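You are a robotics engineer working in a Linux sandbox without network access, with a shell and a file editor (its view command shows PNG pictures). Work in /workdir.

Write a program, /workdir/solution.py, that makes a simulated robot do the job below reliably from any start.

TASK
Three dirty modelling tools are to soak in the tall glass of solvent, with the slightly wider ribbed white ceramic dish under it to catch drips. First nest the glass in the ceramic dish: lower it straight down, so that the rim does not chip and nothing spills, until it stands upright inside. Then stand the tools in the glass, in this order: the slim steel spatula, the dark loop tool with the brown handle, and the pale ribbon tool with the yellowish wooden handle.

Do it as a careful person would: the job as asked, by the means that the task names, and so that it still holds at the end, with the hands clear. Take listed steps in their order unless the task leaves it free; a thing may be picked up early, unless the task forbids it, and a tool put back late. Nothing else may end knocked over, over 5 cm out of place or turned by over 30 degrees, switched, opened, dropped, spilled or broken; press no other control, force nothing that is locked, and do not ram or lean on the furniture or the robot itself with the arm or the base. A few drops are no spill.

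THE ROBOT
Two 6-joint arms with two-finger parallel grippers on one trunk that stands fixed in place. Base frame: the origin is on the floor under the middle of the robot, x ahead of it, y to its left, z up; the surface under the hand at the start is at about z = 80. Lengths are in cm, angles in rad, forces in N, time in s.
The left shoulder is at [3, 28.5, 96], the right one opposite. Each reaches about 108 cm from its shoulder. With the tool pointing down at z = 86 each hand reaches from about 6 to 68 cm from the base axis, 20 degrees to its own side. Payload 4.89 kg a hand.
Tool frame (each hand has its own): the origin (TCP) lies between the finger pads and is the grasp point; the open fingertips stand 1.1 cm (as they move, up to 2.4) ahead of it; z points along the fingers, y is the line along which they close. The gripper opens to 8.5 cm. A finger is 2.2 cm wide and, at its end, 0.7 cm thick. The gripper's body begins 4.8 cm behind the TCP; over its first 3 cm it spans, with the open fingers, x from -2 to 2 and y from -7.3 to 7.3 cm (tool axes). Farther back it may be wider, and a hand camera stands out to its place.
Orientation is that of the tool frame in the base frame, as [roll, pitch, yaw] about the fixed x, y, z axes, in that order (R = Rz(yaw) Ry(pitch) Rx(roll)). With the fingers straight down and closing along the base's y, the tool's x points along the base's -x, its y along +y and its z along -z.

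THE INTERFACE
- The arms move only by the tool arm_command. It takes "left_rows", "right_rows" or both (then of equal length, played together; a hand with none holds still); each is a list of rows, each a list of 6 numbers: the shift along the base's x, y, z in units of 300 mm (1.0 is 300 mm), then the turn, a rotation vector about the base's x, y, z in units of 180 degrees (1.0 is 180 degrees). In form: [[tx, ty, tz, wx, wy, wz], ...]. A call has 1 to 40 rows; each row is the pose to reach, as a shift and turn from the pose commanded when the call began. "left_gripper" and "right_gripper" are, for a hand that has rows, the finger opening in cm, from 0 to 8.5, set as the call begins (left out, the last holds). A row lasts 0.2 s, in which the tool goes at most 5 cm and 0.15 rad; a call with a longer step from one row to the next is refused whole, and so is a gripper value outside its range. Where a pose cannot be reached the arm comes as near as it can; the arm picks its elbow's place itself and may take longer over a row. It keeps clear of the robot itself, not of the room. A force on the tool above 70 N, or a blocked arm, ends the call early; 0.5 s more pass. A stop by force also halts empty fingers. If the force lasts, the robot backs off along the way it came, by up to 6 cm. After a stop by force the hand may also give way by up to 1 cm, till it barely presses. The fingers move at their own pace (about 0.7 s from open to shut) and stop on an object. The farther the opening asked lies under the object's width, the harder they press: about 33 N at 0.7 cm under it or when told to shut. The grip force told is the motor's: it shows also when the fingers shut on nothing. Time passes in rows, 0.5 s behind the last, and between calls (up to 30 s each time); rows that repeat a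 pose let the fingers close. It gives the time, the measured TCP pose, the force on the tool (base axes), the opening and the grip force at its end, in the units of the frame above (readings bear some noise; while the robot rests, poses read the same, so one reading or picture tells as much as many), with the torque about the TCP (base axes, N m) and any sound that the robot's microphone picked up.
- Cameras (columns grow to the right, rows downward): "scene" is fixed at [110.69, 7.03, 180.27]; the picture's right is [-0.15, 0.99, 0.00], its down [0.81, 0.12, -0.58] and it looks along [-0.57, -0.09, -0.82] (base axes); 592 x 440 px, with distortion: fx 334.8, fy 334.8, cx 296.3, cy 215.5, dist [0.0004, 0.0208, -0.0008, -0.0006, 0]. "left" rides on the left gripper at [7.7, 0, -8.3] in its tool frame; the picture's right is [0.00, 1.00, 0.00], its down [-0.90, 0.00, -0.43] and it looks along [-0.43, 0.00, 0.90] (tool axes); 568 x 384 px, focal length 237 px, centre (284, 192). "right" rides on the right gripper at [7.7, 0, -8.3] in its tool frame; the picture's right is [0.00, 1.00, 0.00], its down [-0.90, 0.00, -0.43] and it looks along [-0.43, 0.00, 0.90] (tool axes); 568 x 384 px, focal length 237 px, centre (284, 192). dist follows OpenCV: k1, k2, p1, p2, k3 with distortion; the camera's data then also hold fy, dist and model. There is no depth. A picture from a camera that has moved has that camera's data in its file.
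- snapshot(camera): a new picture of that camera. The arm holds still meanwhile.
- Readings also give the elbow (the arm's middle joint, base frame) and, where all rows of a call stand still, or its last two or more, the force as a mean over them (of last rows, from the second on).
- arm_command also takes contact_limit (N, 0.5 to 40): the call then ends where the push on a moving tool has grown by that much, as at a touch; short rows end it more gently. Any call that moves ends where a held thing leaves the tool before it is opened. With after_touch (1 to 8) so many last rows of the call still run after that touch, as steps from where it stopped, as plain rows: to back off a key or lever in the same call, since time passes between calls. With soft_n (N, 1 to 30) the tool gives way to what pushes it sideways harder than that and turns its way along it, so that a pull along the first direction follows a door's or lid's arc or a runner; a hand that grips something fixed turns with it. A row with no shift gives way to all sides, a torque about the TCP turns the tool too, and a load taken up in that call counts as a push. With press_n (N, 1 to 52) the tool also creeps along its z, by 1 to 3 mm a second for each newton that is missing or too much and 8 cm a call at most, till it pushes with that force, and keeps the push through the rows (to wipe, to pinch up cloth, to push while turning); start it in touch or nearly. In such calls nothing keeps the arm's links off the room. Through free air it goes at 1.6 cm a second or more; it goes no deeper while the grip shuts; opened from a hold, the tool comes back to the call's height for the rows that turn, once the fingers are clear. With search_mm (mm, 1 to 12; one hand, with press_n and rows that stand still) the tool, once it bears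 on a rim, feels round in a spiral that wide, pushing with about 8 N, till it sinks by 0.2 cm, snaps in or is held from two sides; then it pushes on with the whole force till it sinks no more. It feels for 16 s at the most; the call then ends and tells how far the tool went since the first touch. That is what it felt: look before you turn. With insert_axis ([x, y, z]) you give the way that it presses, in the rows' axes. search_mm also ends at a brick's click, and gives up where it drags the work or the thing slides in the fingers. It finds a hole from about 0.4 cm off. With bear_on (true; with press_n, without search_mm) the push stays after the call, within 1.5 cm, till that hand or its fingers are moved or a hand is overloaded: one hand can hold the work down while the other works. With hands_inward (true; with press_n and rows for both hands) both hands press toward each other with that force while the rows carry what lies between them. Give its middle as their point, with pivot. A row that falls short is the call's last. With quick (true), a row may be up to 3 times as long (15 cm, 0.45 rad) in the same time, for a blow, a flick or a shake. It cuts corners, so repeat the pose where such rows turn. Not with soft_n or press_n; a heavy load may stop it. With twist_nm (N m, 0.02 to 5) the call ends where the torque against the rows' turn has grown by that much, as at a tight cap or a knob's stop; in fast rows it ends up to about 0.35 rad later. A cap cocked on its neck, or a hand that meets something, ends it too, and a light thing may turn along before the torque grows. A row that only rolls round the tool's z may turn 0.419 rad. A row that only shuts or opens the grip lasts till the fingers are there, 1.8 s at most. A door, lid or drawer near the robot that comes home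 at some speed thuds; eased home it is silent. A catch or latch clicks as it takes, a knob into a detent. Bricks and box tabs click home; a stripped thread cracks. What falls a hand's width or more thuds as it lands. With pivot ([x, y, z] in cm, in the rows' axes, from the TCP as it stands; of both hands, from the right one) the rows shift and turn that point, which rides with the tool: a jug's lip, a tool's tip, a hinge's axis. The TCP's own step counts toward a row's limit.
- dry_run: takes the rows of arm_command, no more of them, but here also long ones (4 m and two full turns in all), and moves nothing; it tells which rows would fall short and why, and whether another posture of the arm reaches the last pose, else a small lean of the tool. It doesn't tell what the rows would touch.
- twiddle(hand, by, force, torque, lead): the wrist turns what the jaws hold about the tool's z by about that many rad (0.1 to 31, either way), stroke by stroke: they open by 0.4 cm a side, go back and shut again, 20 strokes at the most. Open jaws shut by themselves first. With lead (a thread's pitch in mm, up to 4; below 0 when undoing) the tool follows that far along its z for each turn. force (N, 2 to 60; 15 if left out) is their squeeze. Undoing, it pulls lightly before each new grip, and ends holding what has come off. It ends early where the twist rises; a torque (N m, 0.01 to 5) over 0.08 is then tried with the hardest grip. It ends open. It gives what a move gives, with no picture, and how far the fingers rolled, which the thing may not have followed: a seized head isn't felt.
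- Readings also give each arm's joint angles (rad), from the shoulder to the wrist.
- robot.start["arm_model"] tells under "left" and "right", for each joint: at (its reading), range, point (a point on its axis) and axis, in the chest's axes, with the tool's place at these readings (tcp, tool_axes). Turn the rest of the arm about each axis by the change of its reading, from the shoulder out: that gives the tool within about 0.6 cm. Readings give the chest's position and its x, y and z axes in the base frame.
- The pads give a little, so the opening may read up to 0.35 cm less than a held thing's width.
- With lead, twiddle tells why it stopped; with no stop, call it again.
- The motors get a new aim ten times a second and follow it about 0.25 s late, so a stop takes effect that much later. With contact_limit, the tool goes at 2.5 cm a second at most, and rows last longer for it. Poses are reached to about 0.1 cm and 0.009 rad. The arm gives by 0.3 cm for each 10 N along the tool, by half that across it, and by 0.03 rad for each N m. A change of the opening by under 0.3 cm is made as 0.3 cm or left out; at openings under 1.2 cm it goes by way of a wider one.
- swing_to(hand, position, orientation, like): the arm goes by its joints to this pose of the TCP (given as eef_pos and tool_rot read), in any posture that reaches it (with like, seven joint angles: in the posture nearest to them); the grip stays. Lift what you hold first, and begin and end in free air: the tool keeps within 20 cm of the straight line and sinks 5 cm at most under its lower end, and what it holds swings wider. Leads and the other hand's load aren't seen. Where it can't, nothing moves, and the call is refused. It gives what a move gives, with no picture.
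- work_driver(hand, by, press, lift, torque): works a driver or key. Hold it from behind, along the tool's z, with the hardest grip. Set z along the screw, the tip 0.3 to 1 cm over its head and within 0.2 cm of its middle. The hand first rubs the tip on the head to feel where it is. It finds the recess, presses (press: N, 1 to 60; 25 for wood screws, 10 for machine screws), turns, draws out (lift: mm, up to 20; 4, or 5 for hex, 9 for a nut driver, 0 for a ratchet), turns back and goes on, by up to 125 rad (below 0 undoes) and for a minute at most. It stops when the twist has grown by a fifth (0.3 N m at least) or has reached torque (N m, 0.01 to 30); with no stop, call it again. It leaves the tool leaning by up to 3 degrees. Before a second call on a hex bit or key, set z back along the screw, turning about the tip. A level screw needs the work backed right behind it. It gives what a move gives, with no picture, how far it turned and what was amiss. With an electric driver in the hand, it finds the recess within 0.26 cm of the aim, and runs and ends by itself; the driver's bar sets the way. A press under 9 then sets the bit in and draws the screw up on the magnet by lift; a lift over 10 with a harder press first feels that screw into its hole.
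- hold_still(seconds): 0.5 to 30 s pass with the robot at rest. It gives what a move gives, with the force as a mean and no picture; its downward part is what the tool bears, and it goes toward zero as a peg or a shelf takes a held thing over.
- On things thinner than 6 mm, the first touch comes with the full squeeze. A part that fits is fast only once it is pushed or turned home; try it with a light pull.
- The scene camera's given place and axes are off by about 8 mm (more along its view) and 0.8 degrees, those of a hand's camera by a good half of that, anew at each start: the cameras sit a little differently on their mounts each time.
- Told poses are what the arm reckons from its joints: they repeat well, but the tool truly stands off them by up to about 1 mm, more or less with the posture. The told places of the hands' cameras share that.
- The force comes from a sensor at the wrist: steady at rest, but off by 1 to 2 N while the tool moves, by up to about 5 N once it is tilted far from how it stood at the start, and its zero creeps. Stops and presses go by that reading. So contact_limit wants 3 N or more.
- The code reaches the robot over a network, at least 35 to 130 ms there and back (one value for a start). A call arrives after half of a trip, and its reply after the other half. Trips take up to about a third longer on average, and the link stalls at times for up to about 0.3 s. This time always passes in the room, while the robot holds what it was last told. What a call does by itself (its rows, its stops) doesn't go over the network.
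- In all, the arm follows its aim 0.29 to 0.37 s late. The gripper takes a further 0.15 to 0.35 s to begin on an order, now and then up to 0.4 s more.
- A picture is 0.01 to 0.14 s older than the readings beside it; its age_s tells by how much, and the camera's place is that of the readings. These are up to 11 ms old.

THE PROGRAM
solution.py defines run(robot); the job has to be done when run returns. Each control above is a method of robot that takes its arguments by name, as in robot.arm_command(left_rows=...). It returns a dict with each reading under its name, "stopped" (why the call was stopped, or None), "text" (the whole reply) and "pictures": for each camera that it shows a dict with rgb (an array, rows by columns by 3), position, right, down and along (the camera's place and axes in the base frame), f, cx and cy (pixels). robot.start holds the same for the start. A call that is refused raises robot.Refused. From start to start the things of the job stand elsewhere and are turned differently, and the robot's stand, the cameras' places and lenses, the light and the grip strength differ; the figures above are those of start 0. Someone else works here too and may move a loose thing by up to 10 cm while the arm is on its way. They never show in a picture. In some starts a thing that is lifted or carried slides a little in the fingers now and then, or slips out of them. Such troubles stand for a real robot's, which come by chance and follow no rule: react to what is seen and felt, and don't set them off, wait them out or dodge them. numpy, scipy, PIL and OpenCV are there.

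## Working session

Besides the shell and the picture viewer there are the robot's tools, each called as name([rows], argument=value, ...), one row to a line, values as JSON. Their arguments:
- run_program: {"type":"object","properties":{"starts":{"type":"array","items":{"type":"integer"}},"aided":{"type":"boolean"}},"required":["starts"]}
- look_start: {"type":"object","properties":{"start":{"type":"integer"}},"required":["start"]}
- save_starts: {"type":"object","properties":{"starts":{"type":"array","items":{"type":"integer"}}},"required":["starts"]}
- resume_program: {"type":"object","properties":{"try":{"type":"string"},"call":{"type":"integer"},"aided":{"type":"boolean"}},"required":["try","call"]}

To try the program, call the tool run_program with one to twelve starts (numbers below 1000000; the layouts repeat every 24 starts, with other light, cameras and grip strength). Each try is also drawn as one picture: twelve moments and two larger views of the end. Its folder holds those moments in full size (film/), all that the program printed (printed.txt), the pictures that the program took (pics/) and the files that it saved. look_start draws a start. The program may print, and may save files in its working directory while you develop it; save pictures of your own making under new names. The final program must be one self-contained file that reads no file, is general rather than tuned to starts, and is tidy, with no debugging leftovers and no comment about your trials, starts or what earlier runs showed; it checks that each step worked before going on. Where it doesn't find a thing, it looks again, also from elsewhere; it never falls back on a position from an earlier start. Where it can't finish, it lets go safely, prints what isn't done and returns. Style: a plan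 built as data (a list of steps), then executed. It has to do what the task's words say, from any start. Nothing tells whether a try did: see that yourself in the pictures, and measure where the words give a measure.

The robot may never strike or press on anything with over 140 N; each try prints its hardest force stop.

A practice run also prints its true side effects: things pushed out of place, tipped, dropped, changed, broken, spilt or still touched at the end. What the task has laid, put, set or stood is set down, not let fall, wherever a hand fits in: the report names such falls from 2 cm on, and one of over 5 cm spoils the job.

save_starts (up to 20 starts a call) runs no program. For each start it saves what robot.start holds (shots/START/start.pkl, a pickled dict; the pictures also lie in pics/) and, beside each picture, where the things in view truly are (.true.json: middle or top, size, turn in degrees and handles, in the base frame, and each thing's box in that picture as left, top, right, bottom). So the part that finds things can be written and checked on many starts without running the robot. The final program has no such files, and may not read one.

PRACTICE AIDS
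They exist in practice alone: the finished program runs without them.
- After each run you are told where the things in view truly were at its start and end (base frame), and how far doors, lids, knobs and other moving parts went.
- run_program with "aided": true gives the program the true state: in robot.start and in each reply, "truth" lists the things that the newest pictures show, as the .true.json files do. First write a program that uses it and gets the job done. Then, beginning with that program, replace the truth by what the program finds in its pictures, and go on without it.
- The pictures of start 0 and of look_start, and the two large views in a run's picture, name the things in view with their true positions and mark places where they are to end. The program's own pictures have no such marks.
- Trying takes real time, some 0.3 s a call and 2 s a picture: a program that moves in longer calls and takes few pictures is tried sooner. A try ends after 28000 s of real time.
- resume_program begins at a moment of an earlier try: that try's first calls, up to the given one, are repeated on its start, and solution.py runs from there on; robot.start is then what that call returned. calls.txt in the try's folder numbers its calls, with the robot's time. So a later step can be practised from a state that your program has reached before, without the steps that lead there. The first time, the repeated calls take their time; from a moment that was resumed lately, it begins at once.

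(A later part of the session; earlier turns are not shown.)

```bash
cd /workdir && cat src/a_head.py src/b_arm.py
```

```text
"""Nest the tall glass in the ribbed dish, then stand three modelling tools in the glass.

Lengths are in cm, angles in rad, all in the robot's base frame unless said otherwise.
"""
import contextlib
import functools
import itertools
from dataclasses import dataclass, replace

import cv2
import numpy as np
from scipy import ndimage, optimize
from scipy.spatial.transform import Rotation, Slerp

HANDS = ("left", "right")
UP = np.array([0.0, 0.0, 1.0])
TABLE_Z = 80.0


class Failed(Exception):
    """An attempt did not work out; the message says how."""


# ---------------------------------------------------------------- geometry

def unit(v):
    v = np.asarray(v, float)
    return v / np.linalg.norm(v, axis=-1, keepdims=True)


def turn(rotvec):
    return Rotation.from_rotvec(rotvec).as_matrix()


def rotvec(R):
    return Rotation.from_matrix(R).as_rotvec()


def heading(azimuth):
    return np.array([np.cos(azimuth), np.sin(azimuth), 0.0])


def leaning(azimuth, lean=0.0):
    """Hand orientation with the camera toward azimuth and the fingers leaning that way too."""
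    z = heading(azimuth) * np.sin(lean) - UP * np.cos(lean)
    x = heading(azimuth) * np.cos(lean) + UP * np.sin(lean)
    return np.column_stack([x, np.cross(z, x), z])


def aimed(z, toward):
    """Orientations with the third axis along z and the first as near as can be to toward."""
    z = unit(z)
    x = unit(toward - z * np.sum(toward * z, axis=-1, keepdims=True))
    return np.stack([x, np.cross(z, x), np.broadcast_to(z, x.shape)], axis=-1)


def other(hand):
    return HANDS[1 - HANDS.index(hand)]


def level_grid(low, high, cell, z=0.0):
    x, y = np.meshgrid(np.arange(low[0], high[0], cell), np.arange(low[1], high[1], cell), indexing="ij")
    return np.stack([x, y, np.full_like(x, z)], axis=-1)


def climb(score, start, steps, rounds=4):
    """Coarse-to-fine search for the best of a score that takes a batch of vectors."""
    best = np.array(start, float)
    offsets = np.array(list(itertools.product(*[(0, -1, 1, -2, 2) if s else (0,) for s in steps]))) * steps
    for _ in range(rounds):
        best = best + offsets[np.argmax(score(best + offsets))]
        offsets = offsets / 2
    return best


# ---------------------------------------------------------------- the robot's body

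TIP_Z = 2.4          # how far the nearly shut fingertips stand ahead of the TCP
PAD_HALF = 1.1       # half a finger's width
FULL_OPEN = 8.5


def chain(a, b, radius, count):
    """Balls (x, y, z, radius) in a row from a to b."""
    return np.column_stack([np.linspace(a, b, count), np.full(count, radius)])


def fingertip_z(opening):
    return TIP_Z - 1.3 * (opening / FULL_OPEN) ** 2.6


def finger_balls(opening):
    """The two fingers' last links as balls in the tool frame."""
    tip = fingertip_z(opening)
    return np.vstack([chain([x, side * (opening / 2 + 0.6), tip - 0.6],
                            [x, side * (opening / 2 + 0.6), tip - 3.6], 0.65, 4)
                      for side in (-1, 1) for x in (-0.5, 0.5)])


def gripper_balls(opening):
    """Knuckles, body, camera and cable box as balls in the tool frame."""
    tip = fingertip_z(opening)
    parts = [chain([0, 0, -7], [0, 0, -9], 2.6, 2), chain([0, 0, -12], [0, 0, -21], 4.0, 5),
             chain([4.5, 0, -12], [8.1, 0, -9.9], 1.9, 3),
             chain([-4.2, -0.7, -9.6], [-4.2, 0.7, -9.6], 1.5, 2),
             chain([-4.2, -0.7, -11.2], [-4.2, 0.7, -11.2], 1.5, 2)]
    for side in (-1, 1):
        root = [0, side * (opening / 2 + 1.0), tip - 4.9]
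        knee = [0, side * (opening / 2 + 2.4), tip - 5.0]
        elbow = [0, side * (5.5 + 0.11 * opening), -6.6 - 0.25 * opening]
        parts += [chain(knee, elbow, 1.3, 4), chain(root, [0, side * 1.5, -7.5], 1.6, 3),
                  chain(elbow, [0, side * 3.0, -8.8], 1.5, 2)]
    return np.vstack(parts)


def hand_balls(opening, margin=0.0):
    return padded(np.vstack([finger_balls(opening), gripper_balls(opening)]), margin)


def padded(balls, margin):
    return balls + [0, 0, 0, margin]


TRUNK = np.vstack([chain([-12.3, 0, 80], [-12.3, 0, 150], 7.5, 12), [[-6, 0, 158, 11]],      # the post and its head
                   chain([6, -42, 84], [6, -42, 98], 7.0, 2), chain([6, 42, 84], [6, 42, 98], 7.0, 2)])


class Arm:
    """Kinematics of one arm, kept to the elbow-up posture and away from singular ones."""

    JOINTS = [0, 1, 3, 4, 5, 6]

    def __init__(self, start, hand):
        model = start["arm_model"][hand]
        chest, axes = np.array(start["chest position"]), np.array(start["chest axes"])
        self.rest = np.array(model["at"])[self.JOINTS]
        self.points = np.array(model["point"])[self.JOINTS] @ axes + chest
        self.axes = unit(np.array(model["axis"])[self.JOINTS] @ axes)
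        self.tcp = np.array(model["tcp"]) @ axes + chest
        self.tool = Rotation.from_matrix((np.array(model["tool_axes"]) @ axes).T).as_matrix()
        self.low, self.high = (np.array(model["range"])[self.JOINTS] + [0.06, -0.06]).T
        self.low[[2, 4]], self.high[4] = (0.3, 0.35), np.pi - 0.35
        self.cross = [np.cross(np.eye(3), axis) for axis in self.axes]
        _, shoulder, elbow, wrist1, wrist2, flange = self.points
        inward = unit(wrist2 - wrist1)
        wrist3 = flange - 10.0 * self.tool[:, 2]
        self.links = {
            1: chain(shoulder + inward, elbow + 14.0 * inward, np.r_[7.0, np.full(7, 6.0), 7.0], 9),
            2: np.vstack([chain(elbow, wrist1, 5.0, 8), chain(elbow, elbow + 13.0 * inward, 6.5, 3)]),
            3: chain(wrist1 - 1.5 * inward, wrist2, 5.2, 4),
            4: np.vstack([chain(wrist2 - 0.15 * (wrist3 - wrist2), wrist3, 5.2, 3),
                          chain(wrist3 - 1.5 * self.tool[:, 2], flange - 4.0 * self.tool[:, 2], 4.8, 3)])}

    def frames(self, q):
        """Each link's turn and shift from its rest place, for joint angles q (n by 6)."""
        R, t, frames = np.eye(3)[None], np.zeros((1, 3)), []
        for angle, K, point in zip((np.atleast_2d(q) - self.rest).T, self.cross, self.points):
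            joint = np.eye(3) + np.sin(angle)[:, None, None] * K + (1 - np.cos(angle))[:, None, None] * (K @ K)
            t = t + (R @ (point - joint @ point)[..., None])[..., 0]
            R = R @ joint
            frames.append((R, t))
        return frames

    def poses(self, q):
        R, t = self.frames(q)[-1]
        return R @ self.tcp + t, R @ self.tool

    def balls(self, q, on_hand):
        """Centres (n by m by 3) and radii of the links' balls, then of those that ride on the hand."""
        frames = self.frames(q)
        riding = np.column_stack([on_hand[:, :3] @ self.tool.T + self.tcp, on_hand[:, 3]])
        parts = [*self.links.items(), (5, riding)]
        centres = [b[:, :3] @ frames[i][0].transpose(0, 2, 1) + frames[i][1][:, None] for i, b in parts]
        return np.concatenate(centres, axis=1), np.concatenate([b[:, 3] for _, b in parts])

    def solve(self, p, R, seed=None):
        """Joint angles for a batch of hand poses, and which of them are within reach."""
        p, R = np.atleast_2d(p), np.reshape(R, (-1, 3, 3))
        q = np.tile(self.rest if seed is None else seed, (len(p), 1))
        for _ in range(40):
            frames = self.frames(q)
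            at = frames[-1][0] @ self.tcp + frames[-1][1]
            error = np.hstack([p - at, 30 * rotvec(R @ (frames[-1][0] @ self.tool).transpose(0, 2, 1))])
            miss = np.linalg.norm(error, axis=1)
            if miss.max() < 0.01:
                break
            J = np.stack([np.hstack([np.cross(F @ axis, at - F @ point - t), 30 * F @ axis])
                          for (F, t), axis, point in zip(frames, self.axes, self.points)], axis=2)
            step = np.linalg.solve(J.transpose(0, 2, 1) @ J + np.eye(6), J.transpose(0, 2, 1) @ error[..., None])[..., 0]
            q += step * (0.35 / np.maximum(0.35, np.abs(step).max(axis=1, keepdims=True)))
            q[:, :5] = np.clip(q[:, :5], self.low[:5], self.high[:5])
        q[:, 5] = (q[:, 5] + np.pi) % (2 * np.pi) - np.pi
        return q, (miss < 0.05) & (q[:, 5] > self.low[5]) & (q[:, 5] < self.high[5])


def straight(a, b, spacing=0.5):
    """Hand poses along the straight way from pose a to pose b."""
    w = rotvec(b[1] @ a[1].T)
    count = 2 + int(max(np.linalg.norm(b[0] - a[0]), 30 * np.linalg.norm(w)) / spacing)
    share = np.linspace(0, 1, count)[:, None]
    return a[0] + share * (b[0] - a[0]), turn(share * w) @ a[1]


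def joint_line(corners, spacing=0.02):
    return np.vstack([np.linspace(a, b, 2 + int(np.abs(b - a).max() / spacing))
                      for a, b in zip(corners, corners[1:])])


class Body:
    """Moves the real arms and keeps their newest readings."""

    def __init__(self, robot):
        self.robot = robot
        self.now = robot.start
        self.arms = {hand: Arm(robot.start, hand) for hand in HANDS}

    def pose(self, hand):
        return (np.array(self.now[f"{hand}_eef_pos"]),
                Rotation.from_euler("xyz", self.now[f"{hand}_tool_rot"]).as_matrix())

    def joints(self, hand):
        return np.array(self.now[f"{hand}_joint angles"])[Arm.JOINTS]

    def opening(self, hand):
        return self.now[f"{hand}_grip_width"]

    def command(self, hand, rows, **options):
        try:
            self.now = self.robot.arm_command(**{f"{hand}_rows": np.asarray(rows).tolist()}, **options)
        except self.robot.Refused as refusal:
            raise Failed(f"the {hand} arm refused a move: {refusal}") from None
        return self.now["stopped"]

    def follow(self, hand, path, step=4.0, ease=True, **options):
        """Play dense hand poses at up to step cm a row; tell why the arm stopped early, if it did."""
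        p, R = path
        turns = np.linalg.norm(rotvec(R[1:] @ R[:-1].transpose(0, 2, 1)), axis=1)
        cost = np.r_[0, np.cumsum(np.maximum(np.linalg.norm(np.diff(p, axis=0), axis=1), 33 * turns) + 1e-9)]
        rows = max(1, int(np.ceil(cost[-1] / step)))
        paces = np.ones(rows)
        if ease:
            paces = np.r_[0.3, 0.7, paces[2:], 0.7, 0.3]
        marks = np.cumsum(paces) / paces.sum() * cost[-1]
        spots = np.column_stack([np.interp(marks, cost, p[:, k]) for k in range(3)])
        attitudes = Slerp(cost, Rotation.from_matrix(R))(np.minimum(marks, cost[-1])).as_matrix()
        while len(spots):
            p0, R0 = self.pose(hand)
            turned = rotvec(attitudes[:40] @ R0.T)
            count = max(1, int(np.sum(np.cumsum(np.linalg.norm(turned, axis=1) > 2.8) == 0)))
            stopped = self.command(hand, np.hstack([(spots[:count] - p0) / 30, turned[:count] / np.pi]), **options)
            if stopped:
                return stopped
            p1, R1 = self.pose(hand)
            if np.linalg.norm(p1 - spots[count - 1]) + 15 * np.linalg.norm(rotvec(R1 @ attitudes[count - 1].T)) > 1.5:
                return "the arm fell short of its aim"
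            spots, attitudes = spots[count:], attitudes[count:]
        return None

    def move(self, hand, p, R=None, step=4.0, **options):
        here = self.pose(hand)
        return self.follow(hand, straight(here, (np.asarray(p, float), here[1] if R is None else R)), step, **options)

    def feel(self, hand, p, R=None, step=0.2, force=3.5):
        """Creep toward a pose; tell whether something was touched on the way."""
        return self.move(hand, p, R, step, ease=False, contact_limit=force) is not None

    def grip(self, hand, opening):
        self.command(hand, np.zeros((7, 6)), **{f"{hand}_gripper": float(opening)})
        return self.opening(hand)
```

```bash
cd /workdir && cat src/g_plan.py
```

```text
# ---------------------------------------------------------------- planning moves

ROUGH_HAND = np.array([[0, 0, -1, 4.5], [0, 4, -6, 4], [0, -4, -6, 4], [7, 0, -10, 3.5], [0, 0, -12, 5.0]])
LINK_MARGIN = 1.5         # kept between the arm's links and the room
ARM_GAP = 3.5             # kept between the two arms
EASING = 0.25             # the room to be gained for each cm on the way out of a tight place
JOINT_TRAVEL = np.array([50.0, 50.0, 40.0, 20.0, 16.0, 8.0])      # cm that a turn of 1 rad is worth
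CAMERA_AIM = aimed([-0.2, 0, 1], np.array([1.0, 0, 0]))           # the middle of the view past the fingers


def gaps(centres, radii, other_centres, other_radii):
    """The narrowest gap between a set of balls, in each of a batch of poses, and a set that stands still."""
    centres, other_centres = np.float32(centres), np.float32(other_centres)
    squares = -2 * centres @ other_centres.T
    squares += np.sum(centres ** 2, axis=-1)[..., None]
    squares += np.sum(other_centres ** 2, axis=-1)
    distances = np.sqrt(np.abs(squares, out=squares), out=squares)
    distances -= other_radii
    return (distances.min(axis=-1) - radii).min(axis=-1)


def travel(a, b):
    return np.linalg.norm((a - b) * JOINT_TRAVEL, axis=-1)


def strain(q):
    """A cost for a nearly straight wrist or a tightly folded elbow."""
    return 6 * np.maximum(0.65 - np.sin(q[..., 4]), 0) + 6 * np.maximum(q[..., 2] - 2.4, 0)


def through(poses, spacing=0.5):
    """Hand poses along straight ways through these poses."""
    legs = [straight(a, b, spacing) for a, b in zip(poses, poses[1:])]
    return np.vstack([leg[0] for leg in legs]), np.vstack([leg[1] for leg in legs])


class Room:
    """What is known of the things round the robot, and the ways past them."""

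    def __init__(self, body):
        self.body = body
        self.bench = None
        self.rims = {}            # vessel: the centre of its rim
        self.standing = {}        # tool: its rod in the glass, from the centre of the rim
        self.random = np.random.default_rng(0)

    def top_of(self, vessel):
        return self.rims[vessel][2] + max([0, *(rod.butt[2] + 0.3 for rod in self.standing.values() if vessel is GLASS)])

    def distance(self, points, ignore=(), wary=False):
        distance = self.bench.distance(points, wary)
        for vessel, rim in self.rims.items():
            if vessel not in ignore:
                out = np.linalg.norm(points[..., :2] - rim[:2], axis=-1) - vessel.radius
                up = points[..., 2] - self.top_of(vessel)
                outside = np.hypot(np.maximum(out, 0), np.maximum(up, 0))
                distance = np.minimum(distance, outside + np.minimum(np.maximum(out, up), 0))
        return distance

    def rough_balls(self, hand, postures=None):
        """All the room an arm takes up in these postures, or as it stands."""
        centres, radii = self.body.arms[hand].balls(self.body.joints(hand) if postures is None else postures, ROUGH_HAND)
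        return centres.reshape(-1, 3), np.tile(radii, len(centres))

    def slack(self, hand, q, on_hand, ignore=(), other_postures=None, wary=False):
        """The least room to spare in each posture, with the balls on_hand riding along."""
        arm = self.body.arms[hand]
        centres, radii = arm.balls(q, on_hand)
        radii[:-len(on_hand)] += LINK_MARGIN
        slack = (self.distance(centres, ignore, wary) - radii).min(axis=1)
        centres, radii = arm.balls(q, ROUGH_HAND)
        inner, outer = slice(len(arm.links[1]) + len(arm.links[2])), slice(-len(ROUGH_HAND), None)
        spans = np.linalg.norm(centres[:, outer, None] - centres[:, None, inner], axis=-1)
        own = (spans - radii[outer, None] - radii[inner]).min(axis=(1, 2)) - 1.0
        trunk = gaps(centres[:, len(arm.links[1]):], radii[len(arm.links[1]):], TRUNK[:, :3], TRUNK[:, 3])
        apart = gaps(centres, radii, *self.rough_balls(other(hand), other_postures)) - ARM_GAP
        return np.min([slack, own, trunk, apart], axis=0)

    def crowding(self, hand, q, other_postures):
        """A cost for postures that leave the other arm little room to change its plans."""
        apart = gaps(*self.body.arms[hand].balls(q, ROUGH_HAND), *self.rough_balls(other(hand), other_postures))
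        return 0.6 * np.maximum(ARM_GAP + 5 - apart, 0)

    def reach(self, hand, p, R, on_hand, ignore=(), other_postures=None):
        """The postures for a batch of hand poses and their slack, which is -inf out of reach."""
        q, reached = self.body.arms[hand].solve(p, R)
        return q, np.where(reached, self.slack(hand, q, on_hand, ignore, other_postures), -np.inf)

    def way_slack(self, hand, poses, on_hand, ignore=(), other_postures=None):
        """The least slack on the straight ways through these hand poses."""
        q, slack = self.reach(hand, *through(poses, 1.5), on_hand, ignore, other_postures)
        return slack.min() if np.abs(np.diff(q, axis=0)).max() < 0.3 else -np.inf

    def route(self, hand, goal, on_hand, low=None):
        """Dense hand poses along a clear way to the posture goal; it keeps the point low near the ground."""
        arm, start = self.body.arms[hand], self.body.joints(hand)

        def postures(bends, count):
            share = np.linspace(0, 1, count)[:, None]
            q = start + share * (goal - start) + np.sin(np.pi * share * np.arange(1, 5)) @ bends
            return np.clip(q, np.minimum(arm.low, start), np.maximum(arm.high, start))

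        def lack(q, wary):
            """How much room is missing along each way. Near a tight end, no more is asked for than there."""
            slack = self.slack(hand, q.reshape(-1, 6), on_hand, wary=wary).reshape(q.shape[:-1])
            p = arm.poses(q.reshape(-1, 6))[0].reshape(*q.shape[:-1], 3)
            asked = np.minimum(*(slack[..., end] + EASING * np.linalg.norm(p - p[..., end, :], axis=-1) - 0.3
                                 for end in ([0], [-1])))
            return np.maximum(np.minimum(asked, 0) - slack, 0)

        def costs(bends, wary):
            q = postures(bends, 36)
            missing = lack(q, wary)
            cost = travel(q[:, 1:], q[:, :-1]).sum(axis=1) + 30 * missing.sum(axis=1) + 200 * missing.max(axis=1)
            if low is not None:
                p, R = arm.poses(q.reshape(-1, 6))
                points = p + R @ low
                cost += 6 * (points[:, 2] - self.bench.height(points)).reshape(len(q), -1).mean(axis=1)
            return cost

        direct = postures(np.zeros((4, 6)), 200)
        if low is None and lack(direct, True).max() < 0.3:
            return arm.poses(direct)
        for wary, reserve in (True, 0.0), (True, 0.7), (False, 0.0), (False, 0.6), (False, 1.2):
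            mean = np.outer([1, 0, 0.25, 0], reserve * (arm.rest - (start + goal) / 2) * [0, 1, 1, 1, 1, 0])
            spread = np.outer([1.0, 0.5, 0.3, 0.2], [0.15, 0.15, 0.2, 0.25, 0.25, 0.3])
            best = mean
            for _ in range(16):
                bends = np.concatenate([best[None], mean + spread * self.random.standard_normal((70, 4, 6))])
                elite = bends[np.argsort(costs(bends, wary))[:10]]
                best, mean, spread = elite[0], elite.mean(axis=0), 0.6 * spread + 0.4 * elite.std(axis=0)
            way = postures(best, 200)
            if lack(way, False).max() < 0.3 and (not wary or lack(way, True).max() < 1.0):
                return arm.poses(way)
        raise Failed(f"found no clear way for the {hand} arm")

    def viewpoints(self, hand, points, distance, other_postures=None):
        """The postures that have all the points in clear view, and the direction from them to the camera in each."""
        azimuth, elevation, roll = (np.radians(a).ravel() for a in np.meshgrid(
            np.arange(0, 360, 15), (20, 32, 45, 58, 71, 84), (0, 45, -45, 90, -90, 180)))
        directions = np.column_stack([np.cos(azimuth) * np.cos(elevation), np.sin(azimuth) * np.cos(elevation),
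                                      np.sin(elevation)])
        R = aimed(-directions, UP) @ turn(np.outer(roll, UP)) @ CAMERA_AIM.T
        target = np.mean(points, axis=0)
        eyes = target + distance * directions
        q, slack = self.reach(hand, eyes - R @ CAMERA_AT, R, hand_balls(FULL_OPEN, 2.5), (), other_postures)
        right, down, ahead = np.moveaxis((points - eyes[:, None]) @ R @ CAMERA_AXES, -1, 0)
        lower_edge = np.where(np.abs(right) < 0.25 * ahead, 0.5, 0.12)
        framed = np.all((np.abs(right) < 1.1 * ahead) & (down > -0.76 * ahead) & (down < lower_edge * ahead), axis=1)
        sight = target + directions[:, None] * np.linspace(9, distance, 8)[:, None]
        unhidden = gaps(sight, np.zeros(8), *self.rough_balls(other(hand), other_postures)) > 0
        usable = (slack > 0) & framed & unhidden & self.bench.in_sight(eyes[:, None], points).all(axis=1)
        return q[usable], directions[usable]


# ---------------------------------------------------------------- planning the glass's way into the dish

GLASS_HOLDS = ((70, 7.0), (62, 10.0), (45, 11.8), (0, 11.2))     # the hand's lean, its height over the foot
CARRY_HEIGHT = 1.2
OVER_DISH = DISH.height + 1.3


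@dataclass(frozen=True)
class GlassPlan:
    """One hand's way of holding the glass: its orientation at the pick and at the dish."""
    hand: str
    height: float
    pick: np.ndarray
    place: np.ndarray

    def resembles(self, plan):
        return ((self.hand, self.height) == (plan.hand, plan.height)
                and max(np.linalg.norm(self.pick - plan.pick), np.linalg.norm(self.place - plan.place)) < 0.5)

    def at(self, centre, R, foot=0.0):
        """The hand pose that holds the glass round centre, with its foot so far over the table."""
        return np.r_[centre[:2], TABLE_Z + foot + self.height], R

    def clear_of(self, centre, R, foot=0.0):
        """The pose from which the open hand slides round the glass."""
        level = R[:, 2] * [1, 1, 0]
        back = -unit(level) * 7.5 + UP if np.linalg.norm(level) > 0.5 else UP * 8.0
        return self.at(centre, R, foot)[0] + back, R

    def beside(self, glass, dish, foot):
        """The pose that holds the glass next to the dish, on the side that it comes from."""
        touching = GLASS.radius + DISH.radius
        gap = np.clip(np.linalg.norm((glass - dish)[:2]), touching + 0.5, touching + 1.6)
        return self.at(dish[:2] + gap * unit((glass - dish)[:2]), self.place, foot)

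    def way(self, glass, dish):
        """The hand's poses at the glass and on the way from there, and those at the dish."""
        return ([self.clear_of(glass, self.pick), self.at(glass, self.pick), self.beside(glass, dish, CARRY_HEIGHT)],
                [self.beside(glass, dish, OVER_DISH), self.at(dish, self.place, OVER_DISH),
                 self.at(dish, self.place, DISH.floor), self.clear_of(dish, self.place, DISH.floor)])


def repeats(pose, missed, near):
    """How many of the hand poses that came to nothing are so near to this one."""
    return sum(np.linalg.norm(p - pose[0]) + 2 * np.linalg.norm(R - pose[1]) < near for p, R in missed)


def glass_plans(room, parked, missed):
    """Ways to take the glass by its wall and carry it into the dish: the best first, and no two alike."""
    glass, dish = room.rims[GLASS], room.rims[DISH]
    azimuths = np.radians(np.arange(0, 360, 15))
    on_hand = hand_balls(FULL_OPEN, 0.8)
    options = []
    for hand, (rank, (lean, height)) in itertools.product(HANDS, enumerate(GLASS_HOLDS)):
        plans = [GlassPlan(hand, height, R, R) for R in (leaning(a, np.radians(lean)) for a in azimuths)]

        def costs(centre, foot):
            poses = [pose for plan in plans for pose in (plan.at(centre, plan.pick, foot),
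                                                         plan.clear_of(centre, plan.pick, foot))]
            q, slack = room.reach(hand, *map(np.array, zip(*poses)), on_hand, [GLASS], parked[other(hand)])
            return np.where(slack > 0, strain(q) - 0.5 * np.minimum(slack, 2), np.inf).reshape(-1, 2).max(axis=1), q[::2]

        (at_glass, q_glass), (at_dish, q_dish) = costs(glass, 0.0), costs(dish, DISH.floor)
        at_glass += travel(q_glass, parked[hand]) / 40
        at_glass += [2 * repeats(plan.at(glass, plan.pick), missed, 2.5) for plan in plans]
        for i, j in itertools.product(np.flatnonzero(at_glass < np.inf), np.flatnonzero(at_dish < np.inf)):
            swing = np.linalg.norm(rotvec(plans[i].pick.T @ plans[j].pick))
            cost = 5 * rank + 1.5 * swing + at_glass[i] + at_dish[j] + travel(q_glass[i], q_dish[j]) / 40
            options.append((cost, replace(plans[i], place=plans[j].pick)))
    considered = []
    for _, plan in sorted(options, key=lambda option: option[0]):
        if len(considered) < 150 and not any(plan.resembles(earlier) for earlier in considered):
            considered.append(plan)
            if room.way_slack(plan.hand, sum(plan.way(glass, dish), []), on_hand, [GLASS], parked[other(plan.hand)]) > 0:
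                yield plan


# ---------------------------------------------------------------- planning a tool's way into the glass

PAD_CORNER = np.array([-PAD_HALF, 0.0, TIP_Z])       # what touches down first when the hand leans
TOOL_OPENING = 2.7
ROLLING_TWIST = 20        # a pinch that is twisted by so many degrees rolls an oval handle onto its edge
LOW_CARRY = 4.0
TABLE_EDGE = 21.0
BARE_TABLE = (29.0, -33.0), (52.0, 37.0)


@dataclass(frozen=True)
class Grasp:
    """A pinch on a lying tool, with the hand leaning along it so that the tool points ahead."""
    hand: str
    rod: Rod
    grip: float
    lean: float
    twist: float

    @property
    def makeshift(self):
        """Whether it only serves to lay the tool where it can be taken properly."""
        tool = self.rod.tool
        return self.grip not in tool.grips or abs(self.twist) > 0.5 or np.degrees(self.lean) < tool.lean - 15

    @property
    def opening(self):
        return TOOL_OPENING + 3 * abs(np.sin(self.twist))

    @property
    def pose(self):
        R = leaning(np.arctan2(self.rod.axis[1], self.rod.axis[0]) + self.twist, self.lean)
        return self.rod.at(self.grip) - UP * self.rod.tool.parts[0].radius - R @ PAD_CORNER, R

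    @property
    def approach(self):
        """The poses on the way in: standing off, hovering, just over the grip."""
        p, R = self.pose
        back = -R[:, 2] * [1, 1, 0]
        return [(p + back * 7.0 + UP * 6.0, R), (p + back * 0.8 + UP * 2.6, R), (p + UP * 1.0, R)]

    @property
    def aligned(self):
        """The tool once the closing fingers have swung it into line with them."""
        return self.rod.swung(self.grip, self.twist)

    def hemmed_in(self, room):
        """Whether that swing would bring the tool up against something."""
        line = self.aligned.balls()[:, :3]
        line[:, 2] = np.maximum(line[:, 2], TABLE_Z + 0.4) + 0.2
        return self.twist != 0 and room.distance(line).min() < 0.2

    def fits(self, room, parked):
        on_hand = padded(gripper_balls(self.opening), 0.3)
        return room.way_slack(self.hand, self.approach, on_hand, (), parked[other(self.hand)]) > 0

    def again(self, room, parked):
        """A further pinch on the same spot that may give a firmer grip, if there is room for one."""
        if self.makeshift or not self.rod.on_table:
            return None
        twist = np.copysign(np.radians(ROLLING_TWIST), self.twist) * self.rod.tool.oval
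        options = [replace(self, rod=self.aligned, twist=way * twist) for way in (-1, 1)]
        return next((grasp for grasp in options if grasp.fits(room, parked) and not grasp.hemmed_in(room)), None)

    def lift(self, p, R):
        """The poses on the way out with the tool, from where the hand has closed."""
        far, near, over = (spot - self.pose[0] for spot, _ in self.approach)
        return [(p + offset, R) for offset in (0, over, near, (near + far) / 2)]

    def held(self, p, R):
        """The rod in the frame of the hand that has closed at this pose, drawn midway between the fingers."""
        held = self.rod.seen_from(p, R)
        axis = unit(held.axis * [1, 0, 1])
        return replace(held, butt=held.at(self.grip) * [1, 0, 1] - self.grip * axis, axis=axis)


def grasp_options(rod, hand, makeshift):
    """Grasps of one kind, each with its cost."""
    tool, best_twist = rod.tool, 0
    if makeshift:
        choices = (np.arange(1.2, tool.handle - 0.5, 1.5), (0, 20, 40, 60),
                   (0, 25, -25, 50, -50, 180, 155, -155, 130, -130))
    elif tool.oval and rod.on_table:
        choices, best_twist = (tool.grips, (60, 53, 45, 40), (0, ROLLING_TWIST, -ROLLING_TWIST)), ROLLING_TWIST
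    else:
        choices = tool.grips, (66, 60, 53, 45, 35), (0, 14, -14, 28, -28)
    for grip, lean, twist, end in itertools.product(*choices, (rod, rod.reversed())[:1 + tool.two_ended]):
        cost = 14 * abs(np.sin(np.radians(abs(twist) - best_twist)))
        if makeshift:
            cost += 12 + abs(grip - tool.handle / 2) / 3
        else:
            cost += 1.5 * tool.grips.index(grip) + abs(lean - tool.lean) / 8
        yield cost, Grasp(hand, end, grip, np.radians(lean), np.radians(twist))


def plan_grasp(room, rod, parked, missed):
    """The best grasp that the room allows, by a hand that can go on to the glass, unlike those that missed."""
    ranked = []
    for hand, makeshift in itertools.product(HANDS, (False, True)):
        costs, grasps = zip(*grasp_options(rod, hand, makeshift))
        if not makeshift:
            try:
                plan_insertion(room, hand, grasps[0].held(*grasps[0].pose), parked[other(hand)])
            except Failed:
                costs = np.add(costs, 12)
        for opening in {grasp.opening for grasp in grasps}:
            alike = [(cost, grasp) for cost, grasp in zip(costs, grasps) if grasp.opening == opening]
            p, R = map(np.array, zip(*(pose for _, grasp in alike for pose in grasp.approach)))
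            q, slack = room.reach(hand, p, R, padded(gripper_balls(opening), 0.3), (), parked[other(hand)])
            pads = room.distance(p[:, None] + finger_balls(opening)[:, :3] @ R.transpose(0, 2, 1)).min(axis=1)
            for (cost, grasp), spare, gap, first in zip(alike, slack.reshape(-1, 3).min(axis=1), pads[2::3], q[::3]):
                cost += 15 * max(0.5 - gap, 0) - 1.5 * min(spare, 1.2) + travel(first, parked[hand]) / 100
                cost += 3 * repeats(grasp.pose, missed, 1.2) + 8 * grasp.hemmed_in(room)
                ranked += [(cost, grasp)] * bool(spare > 0)
    for _, grasp in sorted(ranked, key=lambda option: option[0]):
        if grasp.fits(room, parked):
            return grasp
    raise Failed(f"found no way to grip the {rod.tool.name} where it lies")


def holding(held, directions, wrist_sides):
    """Hand orientations that point a held tool in these directions, with the wrist toward these sides."""
    return aimed(directions, wrist_sides) @ aimed(held.axis, np.array([1.0, 0, -1.0])).T


def plan_laying(room, hand, held, parked, onward=None):
    """The pose, if any, that holds a tool just over the bare table: on the way to a posture, or for either hand."""
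    spots = level_grid(*BARE_TABLE, 3.0, TABLE_Z + held.tool.parts[0].radius).reshape(-1, 1, 3)
    spots, axes = (part.reshape(-1, 3) for part in np.broadcast_arrays(spots, SPOKES[::2]))
    line = spots[:, None] + np.linspace(-0.5, 0.5, 7)[:, None] * held.tool.length * axes[:, None]
    around = line[:, :, None] + 4.0 * SPOKES[::6]
    free = ((room.bench.height(around) < TABLE_Z + 0.3) & (around[..., 0] > TABLE_EDGE + 4)).all(axis=(1, 2))
    free &= room.distance(line + UP * 4).min(axis=1) > 3.7
    costs = np.where(free, np.linalg.norm((spots - room.rims[GLASS])[:, :2], axis=1) / 8, np.inf)
    near = np.argsort(costs)[:700]
    spots, axes, costs, R = spots[near], axes[near], costs[near], holding(held, axes[near], UP)
    p, on_hand = spots - R @ held.middle, padded(gripper_balls(TOOL_OPENING), 0.3)
    q, slack = room.reach(hand, p + UP * LOW_CARRY, R, hand_balls(TOOL_OPENING, 2.5), (), parked[other(hand)])
    costs += strain(q) + travel(q, room.body.joints(hand)) / 40 + np.where(slack > 0, 0, np.inf)
    if onward is not None:
        costs += travel(q, onward) / 25
    else:
        tool = held.tool
        rods = [Rod(tool, spot - axis * tool.length / 2, axis) for spot, axis in zip(spots, axes)]
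        for twist in np.radians([-ROLLING_TWIST, ROLLING_TWIST]):
            retakes = [Grasp(hand, rod, tool.grips[0], np.radians(tool.lean), twist) for rod in rods]
            poses = tuple(map(np.array, zip(*(grasp.approach[2] for grasp in retakes))))
            costs += sum(3 * (room.reach(h, *poses, on_hand, (), parked[other(h)])[1] < 0.5) for h in HANDS)
            costs += [5 * grasp.hemmed_in(room) for grasp in retakes]
    for i in np.argsort(costs)[:min(40, np.isfinite(costs).sum())]:
        if room.way_slack(hand, [(p[i] + UP * 6, R[i]), (p[i] + UP, R[i])], on_hand, (), parked[other(hand)]) > 0:
            return p[i] + UP * LOW_CARRY, R[i]
    return None


@dataclass(frozen=True)
class Insertion:
    """A straight way down into the glass: at p the tool's tip is on its floor, and the hand may sink to p + least."""
    p: np.ndarray
    R: np.ndarray
    least: float
    hover: float

    def pose(self, rise):
        return self.p + UP * rise, self.R


def plan_insertion(room, hand, held, other_postures=None, blocked=()):
    """Where to lower a held tool so that it reaches the floor by the wall, past the tools that stand there."""
    rim = room.rims[GLASS]
    floor = rim[2] - GLASS.height + GLASS.floor
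    opening = held.tool.release
    fingers = hand_balls(opening)
    fingers, tool = fingers[fingers[:, 2] > -8], held.balls()
    balls, on_tool = np.vstack([fingers, tool]), np.arange(len(fingers) + len(tool)) >= len(fingers)
    margins = np.r_[np.full(len(fingers), 0.2), np.linspace(0.15, 0.55, len(tool))]
    entering = np.abs(balls[:, 1]) < opening / 2 + 1.5
    standing = [ball + [*rim, 0] for rod in room.standing.values() for ball in rod.balls(30)]
    grip = (PAD_CORNER - held.butt) @ held.axis
    azimuths = np.radians(np.arange(0, 360, 15))
    upright = holding(held, -UP, np.array([heading(a) for a in azimuths]))

    def judge(x):
        """x: where the grip is over the glass, and how far the tool leans toward x and y."""
        R = turn(np.cross(UP, np.pad(x[..., 2:], ((0, 0), (0, 0), (0, 1)))).reshape(-1, 3)).reshape(*x.shape[:2], 3, 3)
        R = R @ upright[:, None]
        p = np.concatenate([rim[:2] + x[..., :2] - (R @ held.at(grip))[..., :2], floor - (R @ held.tip)[..., 2:]], axis=-1)
        centres = p[..., None, :] + balls[:, :3] @ np.swapaxes(R, -1, -2)
        out = np.linalg.norm(centres[..., :2] - rim[:2], axis=-1)
        from_wall = np.maximum(GLASS_BORE - out, np.where(on_tool, 0, np.maximum(out - GLASS.radius, 0)))
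        overlap = (balls[:, 3] + margins) ** 2 - from_wall ** 2
        least = np.where(overlap > 0, rim[2] + np.sqrt(np.abs(overlap)) - centres[..., 2], -1.5).max(axis=-1)
        centres[..., 2] += np.maximum(least, 0)[..., None]
        passing = np.full(least.shape, np.inf)
        for *spot, radius in standing:
            offsets = np.maximum(centres[..., entering, :] - spot, [-np.inf, -np.inf, 0])
            passing = np.minimum(passing, (np.linalg.norm(offsets, axis=-1) - balls[entering, 3]).min(axis=-1) - radius)
        upper = on_tool & (centres[..., 2] < rim[2] + 0.5) & (centres[..., 2] > floor + 7)
        to_lean = np.where(upper, GLASS_BORE - out - balls[:, 3], 3.0).min(axis=-1)
        lean = np.linalg.norm(x[..., 2:], axis=-1)
        outward = np.sum(unit(x[..., :2] + 1e-6) * x[..., 2:], axis=-1)
        cost = (2.5 * np.maximum(least, 0) + 0.8 * np.maximum(least, -0.8) + 4 * np.maximum(0.7 - passing, 0)
                + 0.8 * to_lean + 6 * np.abs(lean - 0.13) + 6 * (lean - outward))
        for tip in blocked:
            cost += 4 * np.maximum(1.5 - np.linalg.norm(centres[..., -1, :2] - tip[:2], axis=-1), 0)
        return cost, p, R, least

    best = np.zeros((len(azimuths), 1, 4))
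    for spread in 0.7 ** np.arange(9):
        x = best + spread * np.array([1.2, 1.2, 0.15, 0.15]) * room.random.standard_normal((len(azimuths), 70, 4))
        x = np.concatenate([best, x], axis=1)
        best = np.take_along_axis(x, judge(x)[0].argmin(axis=1)[:, None, None], axis=1)
    costs, p, R, least = (value[:, 0] for value in judge(best))
    hover = room.top_of(GLASS) + 3.0 - floor
    on_hand = hand_balls(opening, 1.5)
    q, slack = room.reach(hand, p + UP * hover, R, on_hand, list(room.rims), other_postures)
    costs = costs + travel(q, room.body.joints(hand)) / 35
    for i in np.argsort(costs):
        plan = Insertion(p[i], R[i], least[i], hover)
        way = [plan.pose(hover), plan.pose(max(least[i], 0))]
        if slack[i] > 0 and least[i] < 4.5 and room.way_slack(hand, way, on_hand, list(room.rims), other_postures) > 0:
            return plan
    raise Failed(f"found no way to lower the {held.tool.name} into the glass")
```

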